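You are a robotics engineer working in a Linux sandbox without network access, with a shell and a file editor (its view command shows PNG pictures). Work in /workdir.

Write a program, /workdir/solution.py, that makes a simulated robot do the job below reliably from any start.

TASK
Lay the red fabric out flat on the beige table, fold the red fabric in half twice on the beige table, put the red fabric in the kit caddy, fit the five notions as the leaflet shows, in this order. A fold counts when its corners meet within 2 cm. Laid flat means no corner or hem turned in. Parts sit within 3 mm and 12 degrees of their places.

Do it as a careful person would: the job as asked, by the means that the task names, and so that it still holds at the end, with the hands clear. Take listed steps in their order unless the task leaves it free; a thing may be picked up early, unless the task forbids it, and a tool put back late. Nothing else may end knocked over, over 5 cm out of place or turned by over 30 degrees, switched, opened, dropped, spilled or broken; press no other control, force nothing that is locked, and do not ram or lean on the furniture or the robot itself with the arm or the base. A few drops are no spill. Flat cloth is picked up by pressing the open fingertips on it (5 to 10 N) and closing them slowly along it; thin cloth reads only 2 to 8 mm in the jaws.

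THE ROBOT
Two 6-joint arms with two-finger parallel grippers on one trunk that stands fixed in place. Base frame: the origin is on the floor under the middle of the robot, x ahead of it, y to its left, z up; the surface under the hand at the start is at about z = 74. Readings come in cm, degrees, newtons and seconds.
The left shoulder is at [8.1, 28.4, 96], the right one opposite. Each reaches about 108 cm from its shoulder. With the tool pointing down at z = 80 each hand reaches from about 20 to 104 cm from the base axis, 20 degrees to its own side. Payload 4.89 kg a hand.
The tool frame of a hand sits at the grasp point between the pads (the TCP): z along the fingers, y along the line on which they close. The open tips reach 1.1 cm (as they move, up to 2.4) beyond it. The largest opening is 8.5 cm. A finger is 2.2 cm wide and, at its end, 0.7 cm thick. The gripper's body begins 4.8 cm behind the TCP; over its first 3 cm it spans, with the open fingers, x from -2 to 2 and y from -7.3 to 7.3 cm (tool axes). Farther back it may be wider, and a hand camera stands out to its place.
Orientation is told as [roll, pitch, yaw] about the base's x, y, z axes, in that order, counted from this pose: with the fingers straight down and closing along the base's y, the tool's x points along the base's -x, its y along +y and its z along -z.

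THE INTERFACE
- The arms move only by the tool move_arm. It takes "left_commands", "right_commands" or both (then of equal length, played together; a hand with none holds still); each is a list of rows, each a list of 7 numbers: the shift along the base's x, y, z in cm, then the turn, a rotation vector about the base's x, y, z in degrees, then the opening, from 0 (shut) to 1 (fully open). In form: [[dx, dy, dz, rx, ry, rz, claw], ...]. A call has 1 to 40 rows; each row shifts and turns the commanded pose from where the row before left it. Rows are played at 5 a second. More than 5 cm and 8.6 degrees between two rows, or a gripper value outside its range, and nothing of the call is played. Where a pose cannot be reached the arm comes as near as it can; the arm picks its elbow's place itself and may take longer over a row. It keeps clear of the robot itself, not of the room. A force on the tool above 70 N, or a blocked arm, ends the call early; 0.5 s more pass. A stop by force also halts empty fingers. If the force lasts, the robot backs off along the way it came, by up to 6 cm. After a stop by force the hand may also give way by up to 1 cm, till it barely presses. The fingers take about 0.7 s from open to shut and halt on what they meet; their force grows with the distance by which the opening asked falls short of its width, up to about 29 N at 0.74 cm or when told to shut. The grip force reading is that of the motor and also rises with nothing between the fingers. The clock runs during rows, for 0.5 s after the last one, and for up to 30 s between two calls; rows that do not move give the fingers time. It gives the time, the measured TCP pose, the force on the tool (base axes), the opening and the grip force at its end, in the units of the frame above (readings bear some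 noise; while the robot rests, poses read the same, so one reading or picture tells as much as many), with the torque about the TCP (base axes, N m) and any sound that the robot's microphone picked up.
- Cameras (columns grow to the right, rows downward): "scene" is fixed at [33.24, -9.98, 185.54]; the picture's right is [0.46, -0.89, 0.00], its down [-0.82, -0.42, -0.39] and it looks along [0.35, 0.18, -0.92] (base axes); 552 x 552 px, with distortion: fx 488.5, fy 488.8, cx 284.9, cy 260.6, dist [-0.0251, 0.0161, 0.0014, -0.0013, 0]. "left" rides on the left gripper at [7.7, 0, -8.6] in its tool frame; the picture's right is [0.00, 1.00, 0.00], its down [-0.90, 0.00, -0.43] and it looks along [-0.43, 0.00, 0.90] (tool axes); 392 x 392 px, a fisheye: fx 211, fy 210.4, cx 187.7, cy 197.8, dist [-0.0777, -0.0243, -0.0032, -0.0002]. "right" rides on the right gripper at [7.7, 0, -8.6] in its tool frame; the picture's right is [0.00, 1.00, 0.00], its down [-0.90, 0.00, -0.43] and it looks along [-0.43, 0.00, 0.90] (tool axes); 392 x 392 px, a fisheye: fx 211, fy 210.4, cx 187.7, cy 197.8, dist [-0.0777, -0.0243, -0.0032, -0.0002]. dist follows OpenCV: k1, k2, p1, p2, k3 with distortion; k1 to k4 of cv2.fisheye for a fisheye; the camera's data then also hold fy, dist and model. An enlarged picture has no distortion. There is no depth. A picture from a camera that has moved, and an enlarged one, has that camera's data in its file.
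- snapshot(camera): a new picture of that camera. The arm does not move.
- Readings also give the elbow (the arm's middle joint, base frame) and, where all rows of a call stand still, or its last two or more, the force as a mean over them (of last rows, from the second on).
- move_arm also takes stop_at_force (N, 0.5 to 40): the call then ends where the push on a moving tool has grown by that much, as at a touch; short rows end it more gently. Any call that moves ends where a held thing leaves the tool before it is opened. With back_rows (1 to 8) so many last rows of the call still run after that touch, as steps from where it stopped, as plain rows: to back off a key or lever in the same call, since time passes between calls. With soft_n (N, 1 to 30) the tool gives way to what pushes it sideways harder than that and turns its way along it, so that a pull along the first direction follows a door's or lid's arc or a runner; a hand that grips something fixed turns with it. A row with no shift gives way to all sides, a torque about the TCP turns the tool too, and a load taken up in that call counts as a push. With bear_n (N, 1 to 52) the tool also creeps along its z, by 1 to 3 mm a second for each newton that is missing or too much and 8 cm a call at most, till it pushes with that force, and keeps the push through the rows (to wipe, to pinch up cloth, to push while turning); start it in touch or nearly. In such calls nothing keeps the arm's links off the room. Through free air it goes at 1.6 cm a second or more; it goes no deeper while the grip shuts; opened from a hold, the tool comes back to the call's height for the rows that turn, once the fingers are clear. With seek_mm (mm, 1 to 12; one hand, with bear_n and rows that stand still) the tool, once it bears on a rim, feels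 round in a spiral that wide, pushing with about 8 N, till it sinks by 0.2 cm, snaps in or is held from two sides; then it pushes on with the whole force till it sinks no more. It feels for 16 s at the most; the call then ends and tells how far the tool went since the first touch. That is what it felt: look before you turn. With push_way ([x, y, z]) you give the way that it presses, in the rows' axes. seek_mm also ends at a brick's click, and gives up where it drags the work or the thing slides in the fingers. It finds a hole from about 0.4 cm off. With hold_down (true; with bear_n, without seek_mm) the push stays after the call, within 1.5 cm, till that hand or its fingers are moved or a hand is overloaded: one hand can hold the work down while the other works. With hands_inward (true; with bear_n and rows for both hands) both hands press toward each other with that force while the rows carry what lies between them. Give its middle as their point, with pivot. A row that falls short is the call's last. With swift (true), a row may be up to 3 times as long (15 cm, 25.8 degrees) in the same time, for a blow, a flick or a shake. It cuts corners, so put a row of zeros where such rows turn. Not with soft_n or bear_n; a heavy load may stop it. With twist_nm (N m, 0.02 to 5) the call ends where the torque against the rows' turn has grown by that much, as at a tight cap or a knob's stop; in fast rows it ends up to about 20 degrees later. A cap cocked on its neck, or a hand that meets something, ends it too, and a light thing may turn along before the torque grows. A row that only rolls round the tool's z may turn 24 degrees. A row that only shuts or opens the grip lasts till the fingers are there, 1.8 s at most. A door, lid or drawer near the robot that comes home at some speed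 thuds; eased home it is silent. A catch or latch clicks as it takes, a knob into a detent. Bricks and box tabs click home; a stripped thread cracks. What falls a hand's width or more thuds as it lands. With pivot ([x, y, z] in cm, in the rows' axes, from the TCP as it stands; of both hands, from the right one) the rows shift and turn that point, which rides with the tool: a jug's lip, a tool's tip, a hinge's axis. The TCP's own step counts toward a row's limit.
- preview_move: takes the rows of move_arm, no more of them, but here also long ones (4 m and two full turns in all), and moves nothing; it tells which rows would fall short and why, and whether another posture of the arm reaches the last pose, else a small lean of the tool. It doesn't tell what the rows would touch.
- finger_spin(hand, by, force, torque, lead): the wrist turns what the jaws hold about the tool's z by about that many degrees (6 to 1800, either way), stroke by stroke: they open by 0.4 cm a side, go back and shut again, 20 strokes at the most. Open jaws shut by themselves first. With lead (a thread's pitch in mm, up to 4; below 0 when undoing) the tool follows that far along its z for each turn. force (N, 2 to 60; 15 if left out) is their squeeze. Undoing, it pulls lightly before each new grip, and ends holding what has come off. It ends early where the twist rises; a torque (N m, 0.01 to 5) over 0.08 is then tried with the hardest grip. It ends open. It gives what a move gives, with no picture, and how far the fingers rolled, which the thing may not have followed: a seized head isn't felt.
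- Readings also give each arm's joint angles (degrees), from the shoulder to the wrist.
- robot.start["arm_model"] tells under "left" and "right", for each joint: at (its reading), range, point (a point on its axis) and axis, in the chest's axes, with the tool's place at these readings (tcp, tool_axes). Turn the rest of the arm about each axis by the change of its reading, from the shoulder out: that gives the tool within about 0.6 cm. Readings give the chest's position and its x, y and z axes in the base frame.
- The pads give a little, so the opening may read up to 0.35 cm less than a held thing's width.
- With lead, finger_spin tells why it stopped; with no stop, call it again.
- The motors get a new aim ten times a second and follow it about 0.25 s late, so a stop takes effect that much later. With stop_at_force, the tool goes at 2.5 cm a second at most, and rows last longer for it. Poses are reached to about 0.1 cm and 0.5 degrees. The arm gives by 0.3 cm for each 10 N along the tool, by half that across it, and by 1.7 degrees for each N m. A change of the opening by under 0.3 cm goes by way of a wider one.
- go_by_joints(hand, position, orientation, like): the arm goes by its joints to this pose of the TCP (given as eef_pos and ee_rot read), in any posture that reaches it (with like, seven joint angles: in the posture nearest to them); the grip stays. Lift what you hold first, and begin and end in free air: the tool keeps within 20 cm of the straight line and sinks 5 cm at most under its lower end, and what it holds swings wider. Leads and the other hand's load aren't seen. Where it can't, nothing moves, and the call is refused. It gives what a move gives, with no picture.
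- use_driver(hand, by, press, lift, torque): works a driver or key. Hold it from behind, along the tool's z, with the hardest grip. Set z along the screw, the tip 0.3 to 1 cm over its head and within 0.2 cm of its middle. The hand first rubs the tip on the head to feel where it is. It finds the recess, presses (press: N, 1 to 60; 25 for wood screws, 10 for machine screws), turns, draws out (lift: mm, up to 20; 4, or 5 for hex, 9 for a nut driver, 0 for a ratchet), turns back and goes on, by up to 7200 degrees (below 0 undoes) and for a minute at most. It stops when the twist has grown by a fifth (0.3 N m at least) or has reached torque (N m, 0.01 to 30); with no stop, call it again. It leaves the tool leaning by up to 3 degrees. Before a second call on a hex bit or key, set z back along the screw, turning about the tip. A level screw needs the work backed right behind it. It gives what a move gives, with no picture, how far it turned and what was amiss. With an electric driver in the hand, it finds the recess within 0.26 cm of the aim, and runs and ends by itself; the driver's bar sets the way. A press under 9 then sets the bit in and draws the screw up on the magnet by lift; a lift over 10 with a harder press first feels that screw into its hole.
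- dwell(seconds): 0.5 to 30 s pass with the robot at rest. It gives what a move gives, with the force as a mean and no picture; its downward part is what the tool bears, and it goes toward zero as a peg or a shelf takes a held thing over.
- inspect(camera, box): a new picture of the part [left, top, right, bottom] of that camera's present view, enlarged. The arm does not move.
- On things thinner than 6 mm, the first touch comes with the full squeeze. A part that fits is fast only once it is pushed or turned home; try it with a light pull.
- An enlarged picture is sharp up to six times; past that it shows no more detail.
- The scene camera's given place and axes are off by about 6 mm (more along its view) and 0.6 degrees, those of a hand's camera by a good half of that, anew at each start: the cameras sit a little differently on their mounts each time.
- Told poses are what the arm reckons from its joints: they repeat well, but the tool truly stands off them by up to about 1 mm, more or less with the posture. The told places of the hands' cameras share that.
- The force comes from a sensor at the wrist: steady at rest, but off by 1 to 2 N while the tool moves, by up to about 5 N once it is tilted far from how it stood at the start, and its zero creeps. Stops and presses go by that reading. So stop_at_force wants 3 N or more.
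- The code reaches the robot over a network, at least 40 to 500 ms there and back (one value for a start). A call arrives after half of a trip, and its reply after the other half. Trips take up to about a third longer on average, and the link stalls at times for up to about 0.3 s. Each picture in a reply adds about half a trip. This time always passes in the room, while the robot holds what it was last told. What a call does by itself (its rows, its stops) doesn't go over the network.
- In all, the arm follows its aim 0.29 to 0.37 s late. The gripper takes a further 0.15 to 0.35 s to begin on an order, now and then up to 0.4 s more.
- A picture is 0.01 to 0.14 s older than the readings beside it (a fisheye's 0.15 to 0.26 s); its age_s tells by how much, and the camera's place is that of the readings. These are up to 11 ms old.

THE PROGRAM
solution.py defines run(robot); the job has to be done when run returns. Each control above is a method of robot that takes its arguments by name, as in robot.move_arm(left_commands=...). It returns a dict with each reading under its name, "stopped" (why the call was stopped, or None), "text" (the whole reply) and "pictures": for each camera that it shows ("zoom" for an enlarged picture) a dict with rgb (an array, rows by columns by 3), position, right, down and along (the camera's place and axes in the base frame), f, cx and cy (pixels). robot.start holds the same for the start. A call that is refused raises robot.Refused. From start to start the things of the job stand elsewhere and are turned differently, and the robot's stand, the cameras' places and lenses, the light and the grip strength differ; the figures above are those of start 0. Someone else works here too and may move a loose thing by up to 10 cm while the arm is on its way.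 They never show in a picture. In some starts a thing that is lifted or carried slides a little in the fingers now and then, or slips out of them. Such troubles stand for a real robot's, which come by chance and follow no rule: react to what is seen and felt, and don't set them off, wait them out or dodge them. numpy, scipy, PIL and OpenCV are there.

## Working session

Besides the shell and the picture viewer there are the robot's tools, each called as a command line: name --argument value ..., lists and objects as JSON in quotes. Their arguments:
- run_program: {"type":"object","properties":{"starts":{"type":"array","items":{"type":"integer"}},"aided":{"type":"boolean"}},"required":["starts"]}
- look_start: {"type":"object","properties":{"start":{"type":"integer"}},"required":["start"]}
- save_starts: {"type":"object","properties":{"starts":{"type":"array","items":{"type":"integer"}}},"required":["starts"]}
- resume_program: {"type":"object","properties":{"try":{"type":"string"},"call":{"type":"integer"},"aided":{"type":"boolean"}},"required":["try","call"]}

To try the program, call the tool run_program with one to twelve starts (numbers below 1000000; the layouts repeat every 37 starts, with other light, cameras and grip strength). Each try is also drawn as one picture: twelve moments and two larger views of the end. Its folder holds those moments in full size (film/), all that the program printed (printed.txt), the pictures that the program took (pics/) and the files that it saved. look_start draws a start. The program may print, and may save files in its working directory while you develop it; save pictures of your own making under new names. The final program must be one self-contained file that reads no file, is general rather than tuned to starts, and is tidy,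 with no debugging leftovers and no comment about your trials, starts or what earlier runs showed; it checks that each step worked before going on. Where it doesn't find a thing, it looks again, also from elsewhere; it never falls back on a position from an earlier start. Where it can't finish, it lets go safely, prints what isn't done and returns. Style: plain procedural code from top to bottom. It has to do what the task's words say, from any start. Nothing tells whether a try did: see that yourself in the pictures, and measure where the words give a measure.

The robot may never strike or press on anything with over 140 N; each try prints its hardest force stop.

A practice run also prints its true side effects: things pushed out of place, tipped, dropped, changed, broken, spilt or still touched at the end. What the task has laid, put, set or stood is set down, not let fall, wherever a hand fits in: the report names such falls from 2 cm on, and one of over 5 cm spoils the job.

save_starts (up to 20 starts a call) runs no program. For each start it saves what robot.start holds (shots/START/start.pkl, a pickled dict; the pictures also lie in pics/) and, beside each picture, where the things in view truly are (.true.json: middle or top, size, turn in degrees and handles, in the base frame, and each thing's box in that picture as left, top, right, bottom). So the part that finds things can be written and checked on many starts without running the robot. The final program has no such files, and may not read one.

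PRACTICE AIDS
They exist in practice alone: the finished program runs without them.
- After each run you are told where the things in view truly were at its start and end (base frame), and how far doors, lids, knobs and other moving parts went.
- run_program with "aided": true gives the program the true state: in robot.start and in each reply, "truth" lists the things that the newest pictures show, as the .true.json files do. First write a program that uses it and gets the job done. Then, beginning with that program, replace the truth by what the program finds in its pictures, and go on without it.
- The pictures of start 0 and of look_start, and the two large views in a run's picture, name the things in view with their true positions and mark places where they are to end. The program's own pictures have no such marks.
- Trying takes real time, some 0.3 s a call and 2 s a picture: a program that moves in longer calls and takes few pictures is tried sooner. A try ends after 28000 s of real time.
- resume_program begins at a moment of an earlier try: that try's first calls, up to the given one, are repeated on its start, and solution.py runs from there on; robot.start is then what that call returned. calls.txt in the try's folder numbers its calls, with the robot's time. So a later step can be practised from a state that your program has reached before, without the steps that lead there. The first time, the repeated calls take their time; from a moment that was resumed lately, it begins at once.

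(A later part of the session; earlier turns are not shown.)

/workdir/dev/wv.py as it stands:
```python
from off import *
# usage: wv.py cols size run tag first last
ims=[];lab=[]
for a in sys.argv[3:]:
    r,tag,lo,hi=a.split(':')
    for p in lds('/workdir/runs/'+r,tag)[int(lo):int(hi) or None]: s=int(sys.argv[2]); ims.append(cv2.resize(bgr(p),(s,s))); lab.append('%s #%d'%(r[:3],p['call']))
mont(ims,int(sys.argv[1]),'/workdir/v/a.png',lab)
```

resume_program --try "059_start119" --call 260 --aided true

```text
start 119: the program ran to its end; ended at 622 s after 39 calls; force stops 0; side effects: none; picture: runs/078_start119/film.png
truly, at the start (base frame, cm): red fabric middle [64.7, -17.1, 76.2], its own corners [[71.7, -20.7, 76.1], [62.6, -6.5, 75.9], [66.2, -20.0, 78.2], [62.7, -33.9, 74.1]], 20% lying open; beige table top [86.5, 27.0, 74.0], turned 90.0 degrees; kit caddy top [75.3, 30.0, 75.1], turned -90.0 degrees; fabric glue pen middle [57.6, 51.7, 77.6], turned 114.0 degrees; round tape measure middle [50.8, 35.8, 75.4], turned -90.0 degrees; brass thimble middle [52.3, 49.6, 75.1], turned 129.0 degrees; pincushion middle [48.6, 20.6, 76.3], turned -22.0 degrees; chalk liner middle [45.7, 44.4, 77.3], turned 100.0 degrees; black class mat middle [66.0, 30.0, 74.1], turned -90.0 degrees; kit caddy middle [71.2, 30.0, 76.0], turned -90.0 degrees
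truly, at the end (base frame, cm): red fabric middle [75.8, 33.4, 75.9], its own corners [[80.9, 26.6, 75.1], [77.1, 26.4, 75.2], [78.0, 26.4, 75.2], [78.4, 27.2, 75.1]], 18% lying open; beige table top [86.5, 27.0, 74.0], turned 90.0 degrees; kit caddy top [75.4, 30.0, 75.1], turned -90.0 degrees; fabric glue pen middle [57.6, 51.7, 77.6], turned 114.0 degrees; round tape measure middle [50.8, 35.8, 75.4], turned -90.0 degrees; brass thimble middle [52.3, 49.6, 75.1], turned 129.0 degrees; pincushion middle [48.6, 20.6, 76.3], turned -22.0 degrees; chalk liner middle [45.7, 44.4, 77.3], turned 100.0 degrees; kit caddy middle [71.2, 30.0, 76.0], turned -90.0 degrees; black class mat middle [66.0, 30.0, 74.1], turned -90.0 degrees; leaflet middle [101.1, 11.4, 87.3], turned -90.0 degrees
```

```bash
cd /workdir; grep -E "SPREAD|preview|Error|File|scoop" runs/078*/log.txt | cut -c1-200; cd dev; python3 wv.py 3 450 078_start119:w:0:0
```

```text
SPREAD table 1.93 [[0.23, 0.15, 0.72], [0.33, -0.15, -1.18], [-0.17, -0.05, 0.22], [-0.38, 0.05, 0.22]]
> scoop #20 t589 {'left': ['..', '..']} -> True 
SPREAD turned 1.08 [[0.15, -0.5, 0.23], [-0.25, 0.3, -0.38], [-0.05, -0.0, 0.03], [0.15, 0.2, 0.12]]
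SPREAD w 3.89 [[1.52, -1.5, 0.38], [-1.78, 0.4, -0.42], [0.02, 0.9, -0.03], [0.22, 0.2, 0.08]]
SPREAD w 3.88 [[1.47, -1.45, 0.6], [-1.72, 0.45, -0.5], [0.08, 0.85, -0.1], [0.17, 0.15, 0.0]]
SPREAD w 3.91 [[2.25, 0.38, 0.0], [-1.55, -0.52, 0.0], [-0.65, -0.32, 0.0], [-0.05, 0.48, 0.0]]
SPREAD w 3.49 [[2.08, 0.3, -0.03], [-1.33, -0.5, -0.03], [-0.52, -0.3, 0.08], [-0.22, 0.5, -0.03]]
SPREAD w 3.72 [[2.28, 0.0, -0.05], [-1.42, -0.4, 0.05], [-0.62, -0.2, 0.05], [-0.22, 0.6, -0.05]]
SPREAD w 3.81 [[2.3, -0.05, -0.05], [-1.5, -0.25, 0.05], [-0.6, -0.25, 0.05], [-0.2, 0.55, -0.05]]
SPREAD tray 3.81 [[2.3, -0.05, -0.05], [-1.5, -0.25, 0.05], [-0.6, -0.25, 0.05], [-0.2, 0.55, -0.05]]
```

View /workdir/v/a.png

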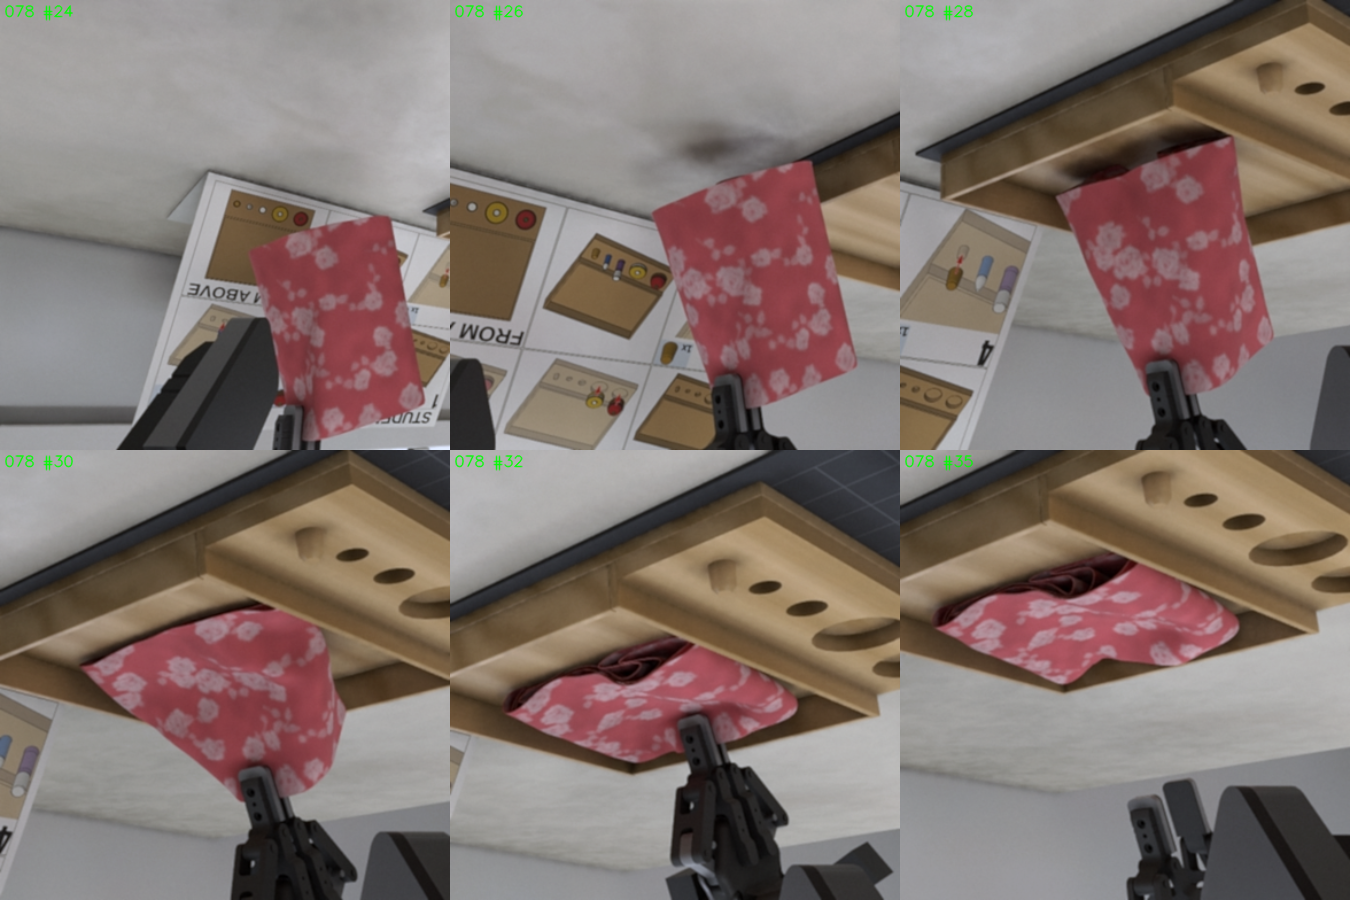

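```bash
cd /workdir && cp src_076/e_fold.py src/ && wc -l src/*.py && cat src/e_fold.py
```

```text
  262 src/a_base.py
  166 src/b_scene.py
  330 src/c_notions.py
  501 src/d_spread.py
  272 src/e_fold.py
   42 src/f_run.py
 1573 total


# ---------------------------------------------------------------- folding and stowing the fabric

OVERHANG = 1.7  # how far a hem is slid over the table's edge, so that a finger gets under it
OFF_MIDDLE = 2.6  # the packet is gripped this much nearer its four loose corners, so that none of them flops over


def print_at(corner, near, far, height):
    """The fabric's print in the square from near to far inside a corner, its rows along the long hem; its points."""
    long, short = sorted((heading(corner["inward"] + turn) for turn in (-45, 45)), key=lambda way: abs(way[0]))
    steps = np.arange(near, far, 0.1)
    points = above(corner["place"], height) + steps[:, None, None] * [*long, 0] + steps[:, None] * [*short, 0]
    red, green, _ = cv2.split(sample(KNOWN["view"], KNOWN["view"]["rgb"], points))
    return cv2.GaussianBlur(green / (red + 5), (0, 0), 1.5), points


def note_prints(line):
    """Remember the print at each corner of the flat fabric: by it, a corner is found on top of other layers."""
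    KNOWN["prints"] = {(way, hand): print_at(corner, 0.5, 5.5, 0.2)[0]
                       for way in (1, -1) for hand, corner in straight_hem(line, way).items()}


def corner_offset(which, expected, height):
    """How far one of the fabric's own corners lies from where it is expected; None if it isn't there whole."""
    shown, points = print_at(expected, -4, 9.5, height)
    likeness = cv2.matchTemplate(shown[5:, 5:], KNOWN["prints"][which], cv2.TM_CCOEFF_NORMED)
    best = np.unravel_index(likeness.argmax(), likeness.shape)
    return points[best][:2] - expected["place"] if likeness[best] > 0.88 else None


def hem_grip(point, inward, tilt, roll, gap=0.0, flip=-90):
    """The waypoint that puts the lower finger's inner tip on a point, the fingers tilted toward inward."""
    leaning = lean(inward, tilt, inward)
    turned = leaning * rpy(roll=roll) * rpy(yaw=flip)
    offset = leaning.apply([gap / 2, 0, 1.1 * abs(np.sin(np.radians(roll)))])
    return point + offset + tip_reach(gap) * turned.apply(UP), turned, gap


def scoop_ways(edge, inward, tilt, roll, flip=-90):
    """Ways to a hem that juts over the table's edge: one brings a finger up under it, one shuts the jaws on it.

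    The steeper the fingers, the wider they open to clear the table and the sooner they rise to lift the hem.
    """
    def waypoint(inside, height, gap):
        return hem_grip(above(edge[:2] + inside * heading(inward), height), inward, tilt, roll, gap, flip)

    wide, short = np.interp(tilt, (30, 45), (8, 6)), np.interp(tilt, (30, 45), (1.4, 0.45))
    steps = ((-4, 3), (-3.6, -2.6), (-short, -2.8), (-0.45, -0.5), (-0.3, 0.5), (0.3, 0.75))
    under = [waypoint(*step, wide) for step in steps]
    gaps = [*np.linspace(wide, 0, round(1.5 * wide)), 0]
    return under, [(*waypoint(0.3, 0.75, before)[:2], gap) for before, gap in zip(gaps, gaps[1:])]


def scoop(ways):
    """Take hems from the table's edge along each hand's pair of ways; unless all hands hold, back out again."""
    move({hand: [rise(hand, 12), (under[0][0] + 6 * UP, *under[0][1:]), under[0]] for hand, (under, _) in ways.items()})
    move({hand: under for hand, (under, _) in ways.items()}, step=1, rest=1)
    move({hand: shut for hand, (_, shut) in ways.items()}, rest=3)
    if all(map(holds_fabric, ways)):
        return True
    move({hand: [*shut[::-1], (), (), under[0]] for hand, (under, shut) in ways.items()}, step=1)
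    return False


def first_reachable(hand, plans):
    """Of some plans (scoop ways, then a further way), the first that the arm can follow."""
    for (under, shut), way in plans:
        if reachable({hand: [rise(hand, 12), *under, (under[1][0] - 0.8, *under[1][1:]), shut[-1], *way]}):
            return (under, shut), way
    raise RuntimeError("the fabric lies out of reach")


def lay_hem_down(hands, inward):
    """Open the jaws a little and sweep on, so that the hem slips out and falls flat."""
    move({hand: [(None, None, 2.1)] for hand in hands}, rest=3)
    ways = {}
    for hand in hands:
        beyond = position(hand) + [*(4 * heading(inward)), 0.7]
        ways[hand] = [eased(hand, place, orientation(hand)) for place in (beyond, beyond + 5 * UP)]
    move(ways, step=1)


def hem_turn(end, landing, side, tilt, back, roll):
    """The plan to scoop up the near hem close to its end and to turn it over in an arc till it is at landing."""
    y = end - side * (3.2 - 1.2 * np.tan(np.radians(roll)))
    arc = []
    for share in np.linspace(0, 1, 11)[1:]:
        point = on_table(0.3 + (landing - 0.3) * share, y, 0.8 + 10.5 * np.sin(np.pi * share))
        arc.append(hem_grip(point, 0, tilt - (tilt + back) * share, roll * side, flip=-90 * side))
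    return scoop_ways(on_table(0, y), 0, tilt, roll * side, -90 * side), arc


def corner_drag(hand, corner):
    """How far along x a far corner has moved from that place, as the hand over it sees."""
    middle = corner - (0, 2 * SIDE[hand])
    points = grid(middle - (4, 1), middle + (2, 1), 0.2, 0.1)
    patch = fabric_patch(snapshot(hand), points)
    return np.median(patch.sum(0)) * 0.1 - 4 - BLUR if patch[0].any() else 0


def aimed_anew(hand, arc, corner):
    """The rest of an arc, corrected for fabric that the closing jaws have drawn over the table's edge."""
    shifts = np.linspace(0, 1.5 * corner_drag(hand, corner), len(arc) + 1)[1:]
    aimed = [(place + (shift, 0, 0), *rest) for shift, (place, *rest) in zip(shifts, arc)]
    return aimed if reachable({hand: aimed}) else arc


def fold_lengthwise(line):
    """Fold the near long hem onto the far one. Gives the fabric's outline afterward."""
    deep = box_of(line, 0)[2]
    slide_hem(straight_hem(line, -1), -OVERHANG, -1)
    line = look_at_fabric()
    move({hand: stand_by(hand) for hand in HANDS})
    far_hem, ways, arcs = straight_hem(line, 1), {}, {}
    for hand, side in SIDE.items():
        corner = far_hem[hand]["place"] - KNOWN["table"]
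        overhang = deep - corner[0]
        if abs(overhang - OVERHANG) > 0.8:
            return line
        ways[hand], arcs[hand] = first_reachable(hand, [
            hem_turn(corner[1], corner[0] - overhang - 1.0, side, tilt, back, roll)
            for tilt, back in ((45, 20), (38, 10), (30, 0)) for roll in (0, 15, -15, 30, -30, 45)])
    if scoop(ways):
        move({hand: arcs[hand][:6] for hand in HANDS}, step=1.5, rest=2)
        move({hand: aimed_anew(hand, arcs[hand][6:], far_hem[hand]["place"]) for hand in HANDS}, step=1.5, rest=1)
        lay_hem_down(HANDS, 0)
        iron_hems(look_at_fabric(), [1])
    return look_at_fabric()


def fold_crosswise(line):
    """Fold the strip's right end onto its left end. Gives the fabric's outline afterward."""
    middle, turn, long, _ = box_of(line, 90)
    goal = above((middle[0], KNOWN["table"][1] + 3.8 - OVERHANG), 0)
    slide({"right": (middle + (3.8 - long / 2) * heading(turn), goal, turn)}, WIDE, 90 - turn)
    line = look_at_fabric()
    middle, turn, long, _ = box_of(line, 90)
    end = middle + long / 2 * heading(turn)
    lying = (end[1] - KNOWN["table"][1]) / heading(turn)[1]
    if abs(long - lying - OVERHANG) > 0.8:
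        return line
    move({"left": stand_by("left")})
    edge, landing = end - lying * heading(turn), lying - OVERHANG - 0.85
    peel = [(2, 4, 55), (8, 7, 55), (22, 9, 55), (landing - 5.4, 6, 55), (landing - 1.4, 3.5, 55),
            (landing, 1.6, 50), (landing, 1.55, 12), (landing, 1.5, -25)]
    ways, way = first_reachable("right", [
        (scoop_ways(edge, turn, 55, roll),
         [hem_grip(above(edge + inside * heading(turn), height), turn, tilt, roll) for inside, height, tilt in peel])
        for roll in (0, -15, -30, 15, -45)])
    if scoop({"right": ways}):
        move({"right": way}, step=1.5, rest=1)
        lay_hem_down(["right"], turn)
        iron("left", straight_hem(look_at_fabric(), 1)["left"])
    return look_at_fabric()


def has_size(line, folds):
    """Whether the fabric covers the rectangle that so many folds leave, and hardly more."""
    turn, size = box_of(line, 90)[1], (LONG / folds, SHORT / 2)
    excess = np.ptp(line @ np.transpose([heading(turn), heading(turn + 90)]), axis=0) - size
    most = (2.3, 1.1) if folds == 1 else (1.7, 1.6)
    return np.all(excess < most) and np.all(excess > (-1.5, -1.2)) and area_of(line) > 0.9 * np.prod(size)


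def corners_meet(line, which, onto, height, slack):
    """Whether one of the fabric's own corners lies on top, within slack (x, y) of a corner of the outline, and no
    other layer's tip shows nearby. Once the print has failed several times, the outline alone has to do.
    """
    corner = straight_hem(line, onto[0])[onto[1]]
    offset = corner_offset(which, corner, height)
    if offset is None:
        KNOWN["unseen"] += 1
        return KNOWN["unseen"] > 3
    stray = any(1.6 < length(tip["place"] - corner["place"] - offset) < 11.5 for tip in tips_of(line))
    return not stray and np.all(abs(offset) < slack)


def fold_twice(line):
    """Fold the flat fabric in half twice. Gives its outline, or None if a fold came out untidy."""
    note_prints(line)
    line = fold_lengthwise(line)
    if not (has_size(line, 1) and all(corners_meet(line, (-1, hand), (1, hand), 0.4, (1.7, 1.1)) for hand in HANDS)):
        return None
    for _ in range(3):
        if has_size(line, 1):
            line = fold_crosswise(line)
    even = has_size(line, 2) and corners_meet(line, (1, "right"), (1, "left"), 0.9, (1.2, 1.5))
    return line if even else None


def take_packet(line, open_end):
    """Turn the packet's open end over the table's edge and grip all its layers. Gives its way into the tray."""
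    middle, turn, long, _ = box_of(line, open_end)
    slide({"left": (middle + (long / 2 - 9) * heading(turn), on_table(8.5 - OVERHANG, LANE + 14), turn - 270)},
          WIDE, 180 - turn)
    middle, turn, _, _ = box_of(look_at_fabric(), 0)
    move({"right": stand_by("right")})
    middle += OFF_MIDDLE * heading(turn + 90)
    edge = middle + (KNOWN["table"][0] - middle[0]) / heading(turn)[0] * heading(turn)
    lift = [(above(edge + (x, 0), height), turn, tilt) for x, height, tilt in ((2, 6, 30), (7, 16, 10), (17, 27, 0))]
    caddy = KNOWN["caddy"]
    lay = [(placed(caddy, above((TRAY_MIDDLE - OFF_MIDDLE + (height - 1) / 9, y), height)), caddy[2] + 90, tilt)
           for y, height, tilt in ((11, 27, 0), (12, 21.5, 0), (8, 19, 5), (3, 16, 15), (-4, 9.5, 25), (-7.3, 2.2, 32))]
    ways, way = first_reachable("left", [
        (scoop_ways(edge, turn, 45, roll), [eased("left", *hem_grip(*pose, roll)[:2]) for pose in lift + lay])
        for roll in (0, 15, 30)])
    return way if scoop({"left": ways}) else None


def look_at_tray():
    """The outline of the fabric in and around the caddy, or None."""
    tray = placed(KNOWN["caddy"], above((TRAY_MIDDLE, 0), TRAY_FLOOR))
    move({"left": [rise("left", 16)]})
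    hover("left", tray + (6, 0, 22), rpy())
    KNOWN["view"] = snapshot("left")
    return fabric_outline(KNOWN["view"], tray - (30, 25, 0), tray + (20, 30, 0), TRAY_FLOOR + 0.7)


def lies_in_tray(line):
    if line is None:
        return False
    axes = np.transpose([heading(KNOWN["caddy"][2]), heading(KNOWN["caddy"][2] + 90)])
    inside = np.all(abs((line - KNOWN["caddy"][:2]) @ axes - (TRAY_MIDDLE, 0)) < (10.5, HALF_WIDTH))
    return inside and has_size(line, 2)


def fetch_fabric():
    """Take fabric that lies badly in or by the caddy back to the free part of the table."""
    for inward in (-90, 0, -45):
        line = look_at_tray()
        if line is None:
            return
        if pinch("left", dict(place=line.mean(0), inward=inward), 0, TRAY_FLOOR):
            move({"left": [rise("left", 25), rise("left", 50)]}, step=2)
            move({"left": [eased("left", on_table(19, LANE, 50), orientation("left"))]}, step=2)
            put_fabric_down()
            return


def stow_packet(line):
    """Lay the folded fabric in the caddy's tray. Tells whether it lies there, still folded."""
    find_caddy()
    way = take_packet(line, 90) or take_packet(look_at_fabric(), 180) or take_packet(look_at_fabric(), 180)
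    if not way:
        return False
    move({"left": way}, step=1.5, rest=1)
    back = heading(KNOWN["caddy"][2] - 90)
    move({"left": [(position("left") + [*(-0.8 * back), 0.5], None, 4.0)]}, rest=3)
    move({"left": [position("left") + [*(far * back), up] for far, up in ((1.5, 0.7), (2.8, 3), (3, 10))]}, step=1)
    line = look_at_tray()
    if lies_in_tray(line):
        iron("left", straight_hem(line, -1)["right"], TRAY_FLOOR)
        line = look_at_tray()
    return lies_in_tray(line) and corners_meet(line, (1, "right"), (-1, "right"), 1.9, (1.4, 1.5))


def put_fabric_away():
    """Lay the fabric flat, fold it and put it in the tray; where a step comes out untidy, begin anew."""
    for _ in range(8):
        line = spread_fabric()
        try:
            line = fold_twice(line)
            if line is None:
                continue
            if stow_packet(line):
                return
        except RuntimeError as trouble:
            print(f"Beginning anew with the fabric, as {trouble}.")
            put_fabric_down()
        fetch_fabric()
    raise RuntimeError("the fabric wouldn't come into the tray evenly folded")
```

```bash
cd /workdir && cat src/a_base.py src/f_run.py; cat dev/e_fab.py; cat dev/b.sh; cat dev/shim.py
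```

```text
"""Lay the red fabric flat, fold it twice, put it in the kit caddy and fit the five notions.

Lengths are in cm, angles in degrees, places in the robot's base frame.
"""
import re

import cv2
import numpy as np
from scipy import ndimage
from scipy.optimize import least_squares
from scipy.spatial.transform import Rotation

HANDS = ("left", "right")
SIDE = {"left": 1, "right": -1}
TABLE = 74.0
WIDE = 8.5
UP = np.array([0.0, 0.0, 1.0])

# What the program knows so far: the robot, its last readings and the places it has found.
KNOWN = {}


# ---------------------------------------------------------------- geometry

def rpy(roll=0, pitch=0, yaw=0):
    return Rotation.from_euler("xyz", [roll, pitch, yaw], degrees=True)


def heading(angle):
    """Level unit vector (x, y) at that angle from the base's x."""
    return np.array([np.cos(np.radians(angle)), np.sin(np.radians(angle))])


def angle_of(vector):
    return float(np.degrees(np.arctan2(vector[1], vector[0])))


def wrap(angle, period=360, middle=0):
    return (angle - middle + period / 2) % period - period / 2 + middle


def length(vector):
    return float(np.linalg.norm(vector))


def above(xy, height):
    """The point that high over the table top."""
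    return np.array([xy[0], xy[1], TABLE + height])


def lean(toward, tilt, yaw):
    """Tool orientation: turned by yaw, then tilted so that the fingers point toward an angle."""
    return Rotation.from_rotvec([*(tilt * heading(toward - 90)), 0], degrees=True) * rpy(yaw=yaw)


def placed(pose, points):
    """Points given in a thing's own frame, for the thing at pose (x, y, turn)."""
    return rpy(yaw=pose[2]).apply(points) + [pose[0], pose[1], 0]


def tip_reach(gap):
    """How far the fingertips stand beyond the TCP at that opening."""
    return 2.4 - 5.7 * (1 - np.sqrt(1 - (gap / 11.4 - 0.1) ** 2))


# ---------------------------------------------------------------- moving

def position(hand):
    return np.array(KNOWN["readings"][hand + "_eef_pos"], float)


def orientation(hand):
    return rpy(*KNOWN["readings"][hand + "_ee_rot"])


def opening(hand):
    return KNOWN["readings"][hand + "_opening"]


def tilt_and_yaw(hand, turned):
    """An orientation as a level rotation vector and a yaw that lies within the wrist's range."""
    _, _, z, w = turned.as_quat()
    yaw = wrap(np.degrees(2 * np.arctan2(z, w)), middle=-15 * SIDE[hand])
    return np.array([*(turned * rpy(yaw=-yaw)).as_rotvec(degrees=True)[:2], yaw])


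def rows_through(ways, step, turn):
    """Rows from where the hands are through their waypoints, and the pose that each row ends at."""
    now = {hand: (position(hand), orientation(hand), KNOWN["gap"][hand]) for hand in ways}
    rows, poses = {hand: [] for hand in ways}, {hand: [] for hand in ways}
    for index in range(max(map(len, ways.values()))):
        legs, count = {}, 1
        for hand, way in ways.items():
            given = way[index] if index < len(way) else ()
            given = (given if isinstance(given, tuple) else (given,)) + (None,) * 3
            goal = [old if new is None else new for old, new in zip(now[hand], given)]
            first, last = (np.array([*pose[0], *tilt_and_yaw(hand, pose[1])]) for pose in (now[hand], goal))
            legs[hand] = first, last, goal[2]
            change = last - first
            needed = max(length(change[:3]) / step, (length(change[3:5]) + abs(change[5])) / turn)
            count = max(count, int(np.ceil(needed - 1e-6)))
        for hand, (first, last, gap) in legs.items():
            for between in np.linspace(first, last, count + 1)[1:]:
                turned = Rotation.from_rotvec([*between[3:5], 0], degrees=True) * rpy(yaw=between[5])
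                twist = (turned * now[hand][1].inv()).as_rotvec(degrees=True)
                rows[hand].append([*(between[:3] - now[hand][0]), *twist, gap / WIDE])
                now[hand] = (between[:3], turned, gap)
                poses[hand].append(now[hand])
    return rows, poses


def as_commands(rows):
    return {hand + "_commands": np.array(rows[hand][:40], float).tolist() for hand in rows}


def reachable(ways):
    rows, _ = rows_through(ways, step=20, turn=40)
    return "would fall short" not in KNOWN["robot"].preview_move(**as_commands(rows))["text"]


def move(ways, step=4.5, turn=8, rest=0, **options):
    """Move hands together through waypoints: a place, or a tuple (place, orientation, gap).

    What a waypoint leaves out stays as it is. Tells whether a touch that was asked for ended the move.
    """
    longest = max(map(len, ways.values()))
    ways = {hand: list(way) + [()] * (longest - len(way) + rest) for hand, way in ways.items()}
    while any(ways.values()):
        rows, poses = rows_through(ways, step, turn)
        reply = KNOWN["readings"] = KNOWN["robot"].move_arm(**as_commands(rows), **options)
        cut = re.search(r"stopped in row (\d+)", reply["text"])
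        done = int(cut.group(1)) if cut else 40
        for hand in ways:
            KNOWN["gap"][hand] = poses[hand][:done][-1][2]
        if "out of reach" in reply["text"]:
            raise RuntimeError("a pose is out of reach")
        if reply["stopped"] and "left the tool" not in reply["text"]:
            if "stop_at_force" in options:
                return True
            raise RuntimeError("an arm met something")
        ways = {hand: poses[hand][done:] for hand in poses}
    return False


def move_exactly(hand, place, turned, gap=None, step=4.5):
    move({hand: [(place, turned, gap)]}, step, rest=1)
    for _ in range(3):
        askew = np.degrees((turned * orientation(hand).inv()).magnitude())
        if length(position(hand) - place) < 0.07 and askew < 0.4:
            return
        move({hand: [(place, turned)]}, rest=1)


def outward(hand, place):
    """The angle at which a place lies from that arm's root."""
    return angle_of([place[0] - 6, place[1] - 42 * SIDE[hand]])


def hover(hand, place, turned):
    """Take the open hand to a pose for looking; where that is too far, look from nearer by."""
    toward = outward(hand, place)
    for back in (0, 2, 4, 7, 10, 14):
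        ways = {hand: [(place - [*(back * heading(toward)), 0], lean(toward, 2 * back, 0) * turned, WIDE)]}
        if reachable(ways):
            break
    move(ways, rest=2)


# ---------------------------------------------------------------- cameras

def project(picture, points):
    """Pixels (column, row) at which a picture shows these points."""
    x, y, z = np.moveaxis((np.asarray(points, float) - picture["position"]) @ picture["axes"], -1, 0)
    if picture.get("model") == "fisheye":
        radius = np.hypot(x, y) + 1e-9
        off_axis = np.minimum(np.arctan2(radius, z), 1.4)
        scale = off_axis * np.polyval([*picture["dist"][::-1], 1], off_axis ** 2) / radius
    else:
        scale = 1 / np.maximum(z, 1e-3)
    return np.stack([picture["f"] * x * scale + picture["cx"],
                     picture.get("fy", picture["f"]) * y * scale + picture["cy"]], -1)


def mounted(picture, mount):
    """The picture with its camera's told place corrected by a shift and turn in the camera's axes."""
    told = picture.get("told", picture["position"])
    axes = np.column_stack([picture["right"], picture["down"], picture["along"]])
    turn = Rotation.from_rotvec(mount[3:], degrees=True).as_matrix()
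    return dict(picture, told=told, position=told + axes @ mount[:3], axes=axes @ turn)


def note_cameras(start):
    """Remember how each hand's camera sits on its tool, and its colour cast."""
    for hand in HANDS:
        KNOWN["mount"][hand] = np.zeros(6)
        picture = mounted(start["pictures"][hand], np.zeros(6))
        to_tool = orientation(hand).inv().as_matrix()
        KNOWN["lens"][hand] = dict(picture, axes=to_tool @ picture["axes"],
                                   position=to_tool @ (picture["position"] - position(hand)))
        pixels = picture["rgb"].reshape(-1, 3).astype(float)
        top, bottom = pixels.max(1), pixels.min(1)
        grey = pixels[(top > 60) & (top < 240) & (bottom > 0.7 * top)]
        KNOWN["cast"][hand] = np.median(grey / grey.mean(1, keepdims=True), 0)


def develop(hand, picture):
    balanced = (picture["rgb"] / KNOWN["cast"][hand]).astype(np.float32)
    return dict(mounted(picture, KNOWN["mount"][hand]), colour=balanced)


def snapshot(hand):
    return develop(hand, KNOWN["robot"].snapshot(camera=hand)["pictures"][hand])


def close_up(hand, middle, half):
    """An enlarged picture of the box that reaches by half (x, y, z) to each side of middle."""
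    box = middle + np.array(half) * [[x, y, z] for x in (-1, 0, 1) for y in (-1, 0, 1) for z in (-1, 1)]
    lens = KNOWN["lens"][hand]
    pixels = project(lens, orientation(hand).inv().apply(box - position(hand)))
    size = len(lens["rgb"])
    reach = int(np.clip(np.ptp(pixels, axis=0).max() / 2, size / 12, 0.38 * size))
    column, row = np.clip((pixels.min(0) + pixels.max(0)) / 2, reach, size - reach).astype(int).tolist()
    reply = KNOWN["robot"].inspect(camera=hand, box=[column - reach, row - reach, column + reach, row + reach])
    return develop(hand, reply["pictures"]["zoom"])


def in_view(picture, points):
    """Which of the points a picture shows, leaving out the part that the hand's own fingers can hide."""
    pixels = project(picture, points)
    x, y, z = np.moveaxis((points - picture["position"]) @ picture["axes"], -1, 0)
    framed = np.all((pixels > 1) & (pixels < len(picture["rgb"]) - 2), -1)
    return framed & (y < 0.2 * z) & (np.hypot(x, y) < 1.9 * z)


def sample(picture, values, points):
    """The values of an image that belongs to the picture, at a 2-d array of points in the room."""
    pixels = project(picture, points).astype(np.float32)
    return cv2.remap(values.astype(np.float32), pixels[..., 0], pixels[..., 1], cv2.INTER_LINEAR)


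def crossing(sightings):
    """The point nearest to the lines of sight given as pairs of a picture and a point that it shows."""
    matrix, total = 0, 0
    for picture, point in sightings:
        way = point - picture["position"]
        across = np.eye(3) - np.outer(way, way) / (way @ way)
        matrix, total = matrix + across, total + across @ point
    return np.linalg.solve(matrix, total)


def grid(low, high, height, cell):
    """Points of a level rectangle: rows run along x, columns along y."""
    x, y = np.meshgrid(np.arange(low[0], high[0], cell), np.arange(low[1], high[1], cell), indexing="ij")
    return np.stack([x, y, np.full_like(x, TABLE + height)], -1)


def begin(robot):
    KNOWN.update(robot=robot, readings=robot.start, mount={}, lens={}, cast={})
    KNOWN.update(places={}, lying={}, fitted=[], heap=[], unseen=0)
    KNOWN["gap"] = {hand: min(opening(hand), WIDE) for hand in HANDS}
    note_cameras(robot.start)



# ---------------------------------------------------------------- the job

def get_ready():
    """Find the caddy, the table and the fabric, and make room for spreading it."""
    find_caddy(calibrate=True)
    KNOWN["mat"] = KNOWN["caddy"][1]
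    move({"left": [(above(KNOWN["caddy"], 30), rpy())]})
    find_table()
    KNOWN["heap"] = heap_points(look_at_fabric())
    move({"right": stand_by("right")})
    clear_table()
    KNOWN["heap"] = []


def withdraw():
    """Set down whatever a hand still holds, and lift both hands clear."""
    for hand in HANDS:
        try:
            if KNOWN["gap"][hand] == 0 and opening(hand) > 0.06:
                move({hand: [above(position(hand), 3)]}, step=0.5, stop_at_force=4)
                move({hand: [(None, None, opening(hand) + 1.5)]}, rest=3)
            move({hand: [rise(hand, 25)]}, step=2)
        except (RuntimeError, KNOWN["robot"].Refused) as trouble:
            print(f"The {hand} hand isn't clear: {trouble}.")


def run(robot):
    begin(robot)
    to_do = ["lay the fabric flat, fold it twice, put it in the caddy", *(f"fit the {name}" for name in NOTIONS)]
    try:
        get_ready()
        put_fabric_away()
        to_do.pop(0)
        for name in NOTIONS:
            fit_notion(name)
            to_do.pop(0)
        print("The fabric is folded and in the caddy, and the five notions are fitted.")
    except (RuntimeError, robot.Refused) as trouble:
        print(f"Stopped, as {trouble}. Not done: {', '.join(to_do)}.")
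    withdraw()
CAP=1100
class Cap(Exception): pass
_oo=take_diagonal
def take_diagonal(h):
    if KNOWN['readings']['time_s']>CAP-400: raise Cap()
    return _oo(h)
_sf=spread_fabric
def spread_fabric():
    if KNOWN['readings']['time_s']>CAP-500: raise Cap()
    return _sf()
traced('untuck'); traced('hem_is_covered'); traced('print_cut'); traced('corners_meet')
def experiment(robot):
    get_ready()
    guarded(put_fabric_away)
    withdraw()
cd /workdir; python3 - <<'E'
import glob
S={}
for f in sorted(glob.glob('runs/*/log.txt')):
    for l in open(f):
        if l.startswith('STATE'): S[f.split('/')[1]]=eval(l[6:])
open('dev/states.py','w').write('STATES='+repr(S)+'\n')
E
cat src/*.py dev/shim.py dev/states.py dev/e.py > solution.py; python3 -m py_compile solution.py

# ---- development shim
import time, pickle, builtins
DBG={'truth':{}, 't0':time.time(),'n':0,'pics':[]}
def log(*a):
    with open('log.txt','a') as f: builtins.print(*[np.round(x,2).tolist() if isinstance(x,(np.ndarray,float)) else x for x in a],file=f)
class Spy:
    def __init__(s,r): s.r=r; s.start=r.start; s.Refused=r.Refused; s.note(r.start)
    def note(s,r):
        for t in r.get('truth') or []: DBG['truth'][t['name']+('' if 'centre' in t else ' top')]=t
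    def __getattr__(s,n):
        def call(**k):
            r=getattr(s.r,n)(**k); s.note(r); DBG['n']+=1
            if n=='move_arm':
                ex=[l[:150] for l in r['text'].split('\n') if not l.startswith(('left_','right_','chest','time_s','left joints','right joints'))]
                log('  #%d t=%.0f'%(DBG['n'],r['time_s']),*['%s%d %s %s F%s o%.2f'%(h[0],len(k[h+'_commands']),r[h+'_eef_pos'],r[h+'_ee_rot'],r[h+'_contact_force'],r[h+'_opening']) for h in HANDS if h+'_commands' in k],*ex)
            if n=='preview_move' and 'fall short' in r['text']: log('  preview',r['text'][:170].replace('\n',' | '))
            for p in (r.get('pictures') or {}).values():
                p['truth']=dict(DBG['truth']); p['call']=DBG['n']; p['hand']=k.get('camera')
            return r
        return call
def true(n):
    for k,t in DBG['truth'].items():
        if n in k and (k.endswith(' top')==n.endswith(' top')): return t
def keep(tag,pic,**more):
    q={k:v for k,v in pic.items() if k!='colour'}; q.update(more,tag=tag,cast=KNOWN['cast'].get(pic.get('hand')),known={k:KNOWN.get(k) for k in('table','caddy')})
    pickle.dump(q,open('k%03d_%s.pkl'%(pic.get('call',0),tag),'wb')); return pic
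def cloth_truth(tag='',hand=None):
    if hand:
        if not DBG['truth']: return
        KNOWN['robot'].snapshot(camera=hand); C=np.array(true('red fabric')['own_corners']); d=np.linalg.norm(C-position(hand)+[0,0,2.4],axis=1); log(tag,'corner',d.argmin(),d.min()); return
    t=true('red fabric')
    if t:
        C=np.array(t['own_corners']); log('TRUE',tag,t['own_corners'],' '.join('%d%d:%.1f'%(i,j,np.linalg.norm(C[i]-C[j])) for i,j in((3,0),(2,1),(3,2),(0,1),(3,1),(0,2))),t['lies_open'],t['top_z'])
        return C

_run=run
def run(robot):
    import traceback
    try:
        spy=Spy(robot)
        if len(spy.start.get('pictures') or {})<3: spy.start=dict(spy.start,pictures={h:spy.snapshot(camera=h)['pictures'][h] for h in HANDS})
        begin(spy); experiment(KNOWN['robot'])
    except Exception: log(traceback.format_exc()); builtins.print('EXC')
    log('real',time.time()-DBG['t0'],'sim',KNOWN['readings']['time_s'])
_fo=fabric_outline
def fabric_outline(picture,*a,**k):
    line=_fo(picture,*a,**k); keep('fab',picture,line=line); cloth_truth('look#%d area %.0f'%(DBG['n'],area_of(line) if line is not None else 0)); return line
_lt=lowest_tip
def lowest_tip(p,a,t):
    keep('low',p,axis=a,toward=t); r=_lt(p,a,t); DBG.setdefault('lt',[]).append((p,*r)); cloth_truth('hang#%d'%DBG['n']); return r
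def _cl(r,h):
    v=DBG['lt'][-2:]; C=np.array(true('red fabric')['own_corners']); x=crossing(q[:2] for q in v); k=np.linalg.norm(C-x,axis=1).argmin()
    return ['c%d'%k,x-C[k],[v[0][2],v[1][2]],opening(h)]
def brief(x):
    if isinstance(x,np.ndarray): return np.round(x,2).tolist() if x.size<7 else '..'
    if isinstance(x,(float,np.floating)): return round(float(x),2)
    if isinstance(x,(tuple,list)): return [brief(v) for v in x] if len(x)<5 else '..'
    if isinstance(x,dict): return {k:brief(v) for k,v in x.items()} if len(x)<4 else '..'
    if isinstance(x,Rotation): return np.round(x.as_euler('xyz',degrees=True)).tolist()
    if isinstance(x,np.bool_): return bool(x)
    return x
def traced(name,after=None):
    f=globals()[name]
    def g(*a,**k):
        r=f(*a,**k); more=''
        try: more=brief(after(r,*a)) if after else ''
        except Exception as e: more='-'
        log('>',name,'#%d t%.0f'%(DBG['n'],KNOWN['readings']['time_s']),*[brief(x) for x in a],'->',brief(r),more); return r
    globals()[name]=g
def _size(r,line,*a):
    t=box_of(line,90)[1]; return [np.ptp(line@np.transpose([heading(t),heading(t+90)]),axis=0),box_of(line,90)[1:],area_of(line)]
def _tn(r,name,*a): t=true(name); return [r[0]-t['centre'],t['tilt']]
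for n in 'pinch hang_between_hands take_hem_end sits_in_seat scoop set_aside stand_up fit_notion lies_in_tray'.split(): traced(n)
traced('has_size',_size); traced('spread_fabric',lambda r:box_of(r,0)); traced('sight_notion',lambda r,n:[*_tn(r,n),KNOWN['lying'][n]])
traced('catch_lowest_corner',_cl); traced('plan_grip'); traced('insert',lambda r,n,h:[position('left')[2]-TABLE-h,opening('left')])
traced('find_caddy',lambda r,*a:KNOWN['caddy']-[*true('kit caddy')['centre'][:2],0])
def state():
    log('STATE',repr({k:({a:np.round(b,3).tolist() for a,b in KNOWN[k].items()} if isinstance(KNOWN[k],dict) else np.round(KNOWN[k],3).tolist()) for k in('table','caddy','mat','mount','places','cast')}))
traced('get_ready',lambda r:state())
def restore(start):
    for k,v in STATES[start].items(): KNOWN[k]={a:np.array(b) for a,b in v.items()} if isinstance(v,dict) else np.array(v)
    for h in HANDS:
        if opening(h)<1.2: KNOWN['gap'][h]=0
def guarded(f,*a):
    import traceback
    try: return f(*a)
    except Exception:
        log(traceback.format_exc()); builtins.print('EXC'); withdraw()
_mv=move
def watch():
    global move
    def move(ways,*a,**k):
        r=_mv(ways,*a,**k); h=list(ways)[-1]; keep('w',snapshot(h)); cloth_truth('w#%d'%DBG['n']); return r
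def unwatch():
    global move
    move=_mv
def _co(r,which,exp,h):
    shown,_=print_at(exp,-4,9.5,h); sc=cv2.matchTemplate(shown[5:,5:],KNOWN['prints'][which],cv2.TM_CCOEFF_NORMED).max()
    if not DBG['truth']: return [sc]
    return [sc,np.array(true('red fabric')['own_corners'])[DBG['idx'][which],:2]-exp['place']]
def _np(r,line):
    C=np.array(true('red fabric')['own_corners'])[:,:2]
    DBG['idx']={(w,h):np.linalg.norm(C-c['place'],axis=1).argmin() for w in (1,-1) for h,c in straight_hem(line,w).items()}
    return [C[i]-straight_hem(line,w)[h]['place'] for (w,h),i in DBG['idx'].items()]
traced('corner_offset',_co); traced('note_prints',_np)

_ss=snapshot
def snapshot(h):
    DBG['last']=_ss(h); return DBG['last']
def _cd(r,h,c):
    keep('mid',DBG['last']); C=cloth_truth('mid'); return C[DBG['idx'][1,h],:2]-c
traced('corner_drag',_cd)
def insets(tag=''):
    l=look_at_fabric(); C=np.array(true('red fabric')['own_corners']); s=''
    for way in (1,-1):
        for h,c in straight_hem(l,way).items():
            q=C[np.linalg.norm(C[:,:2]-c['place'],axis=1).argmin()]; s+=' %.1f/z%.1f/g%.1f'%((q[:2]-c['place'])@heading(c['inward']),q[2]-74,-depth_in(l,c['place']))
    log('INS',tag,s,brief(box_of(l,0)[1:])); return l
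def side_look(obs,c):
    toward=-90*SIDE[obs]
    move({obs:[rise(obs,16),eased(obs,above(c['place']+(-4,26*SIDE[obs]),10),lean(toward,55,toward))]},rest=2)
def side_shot(obs,c):
    keep('w',close_up(obs,above(c['place']+3*heading(c['inward']),1),(5,0,2))); cloth_truth('w')
```

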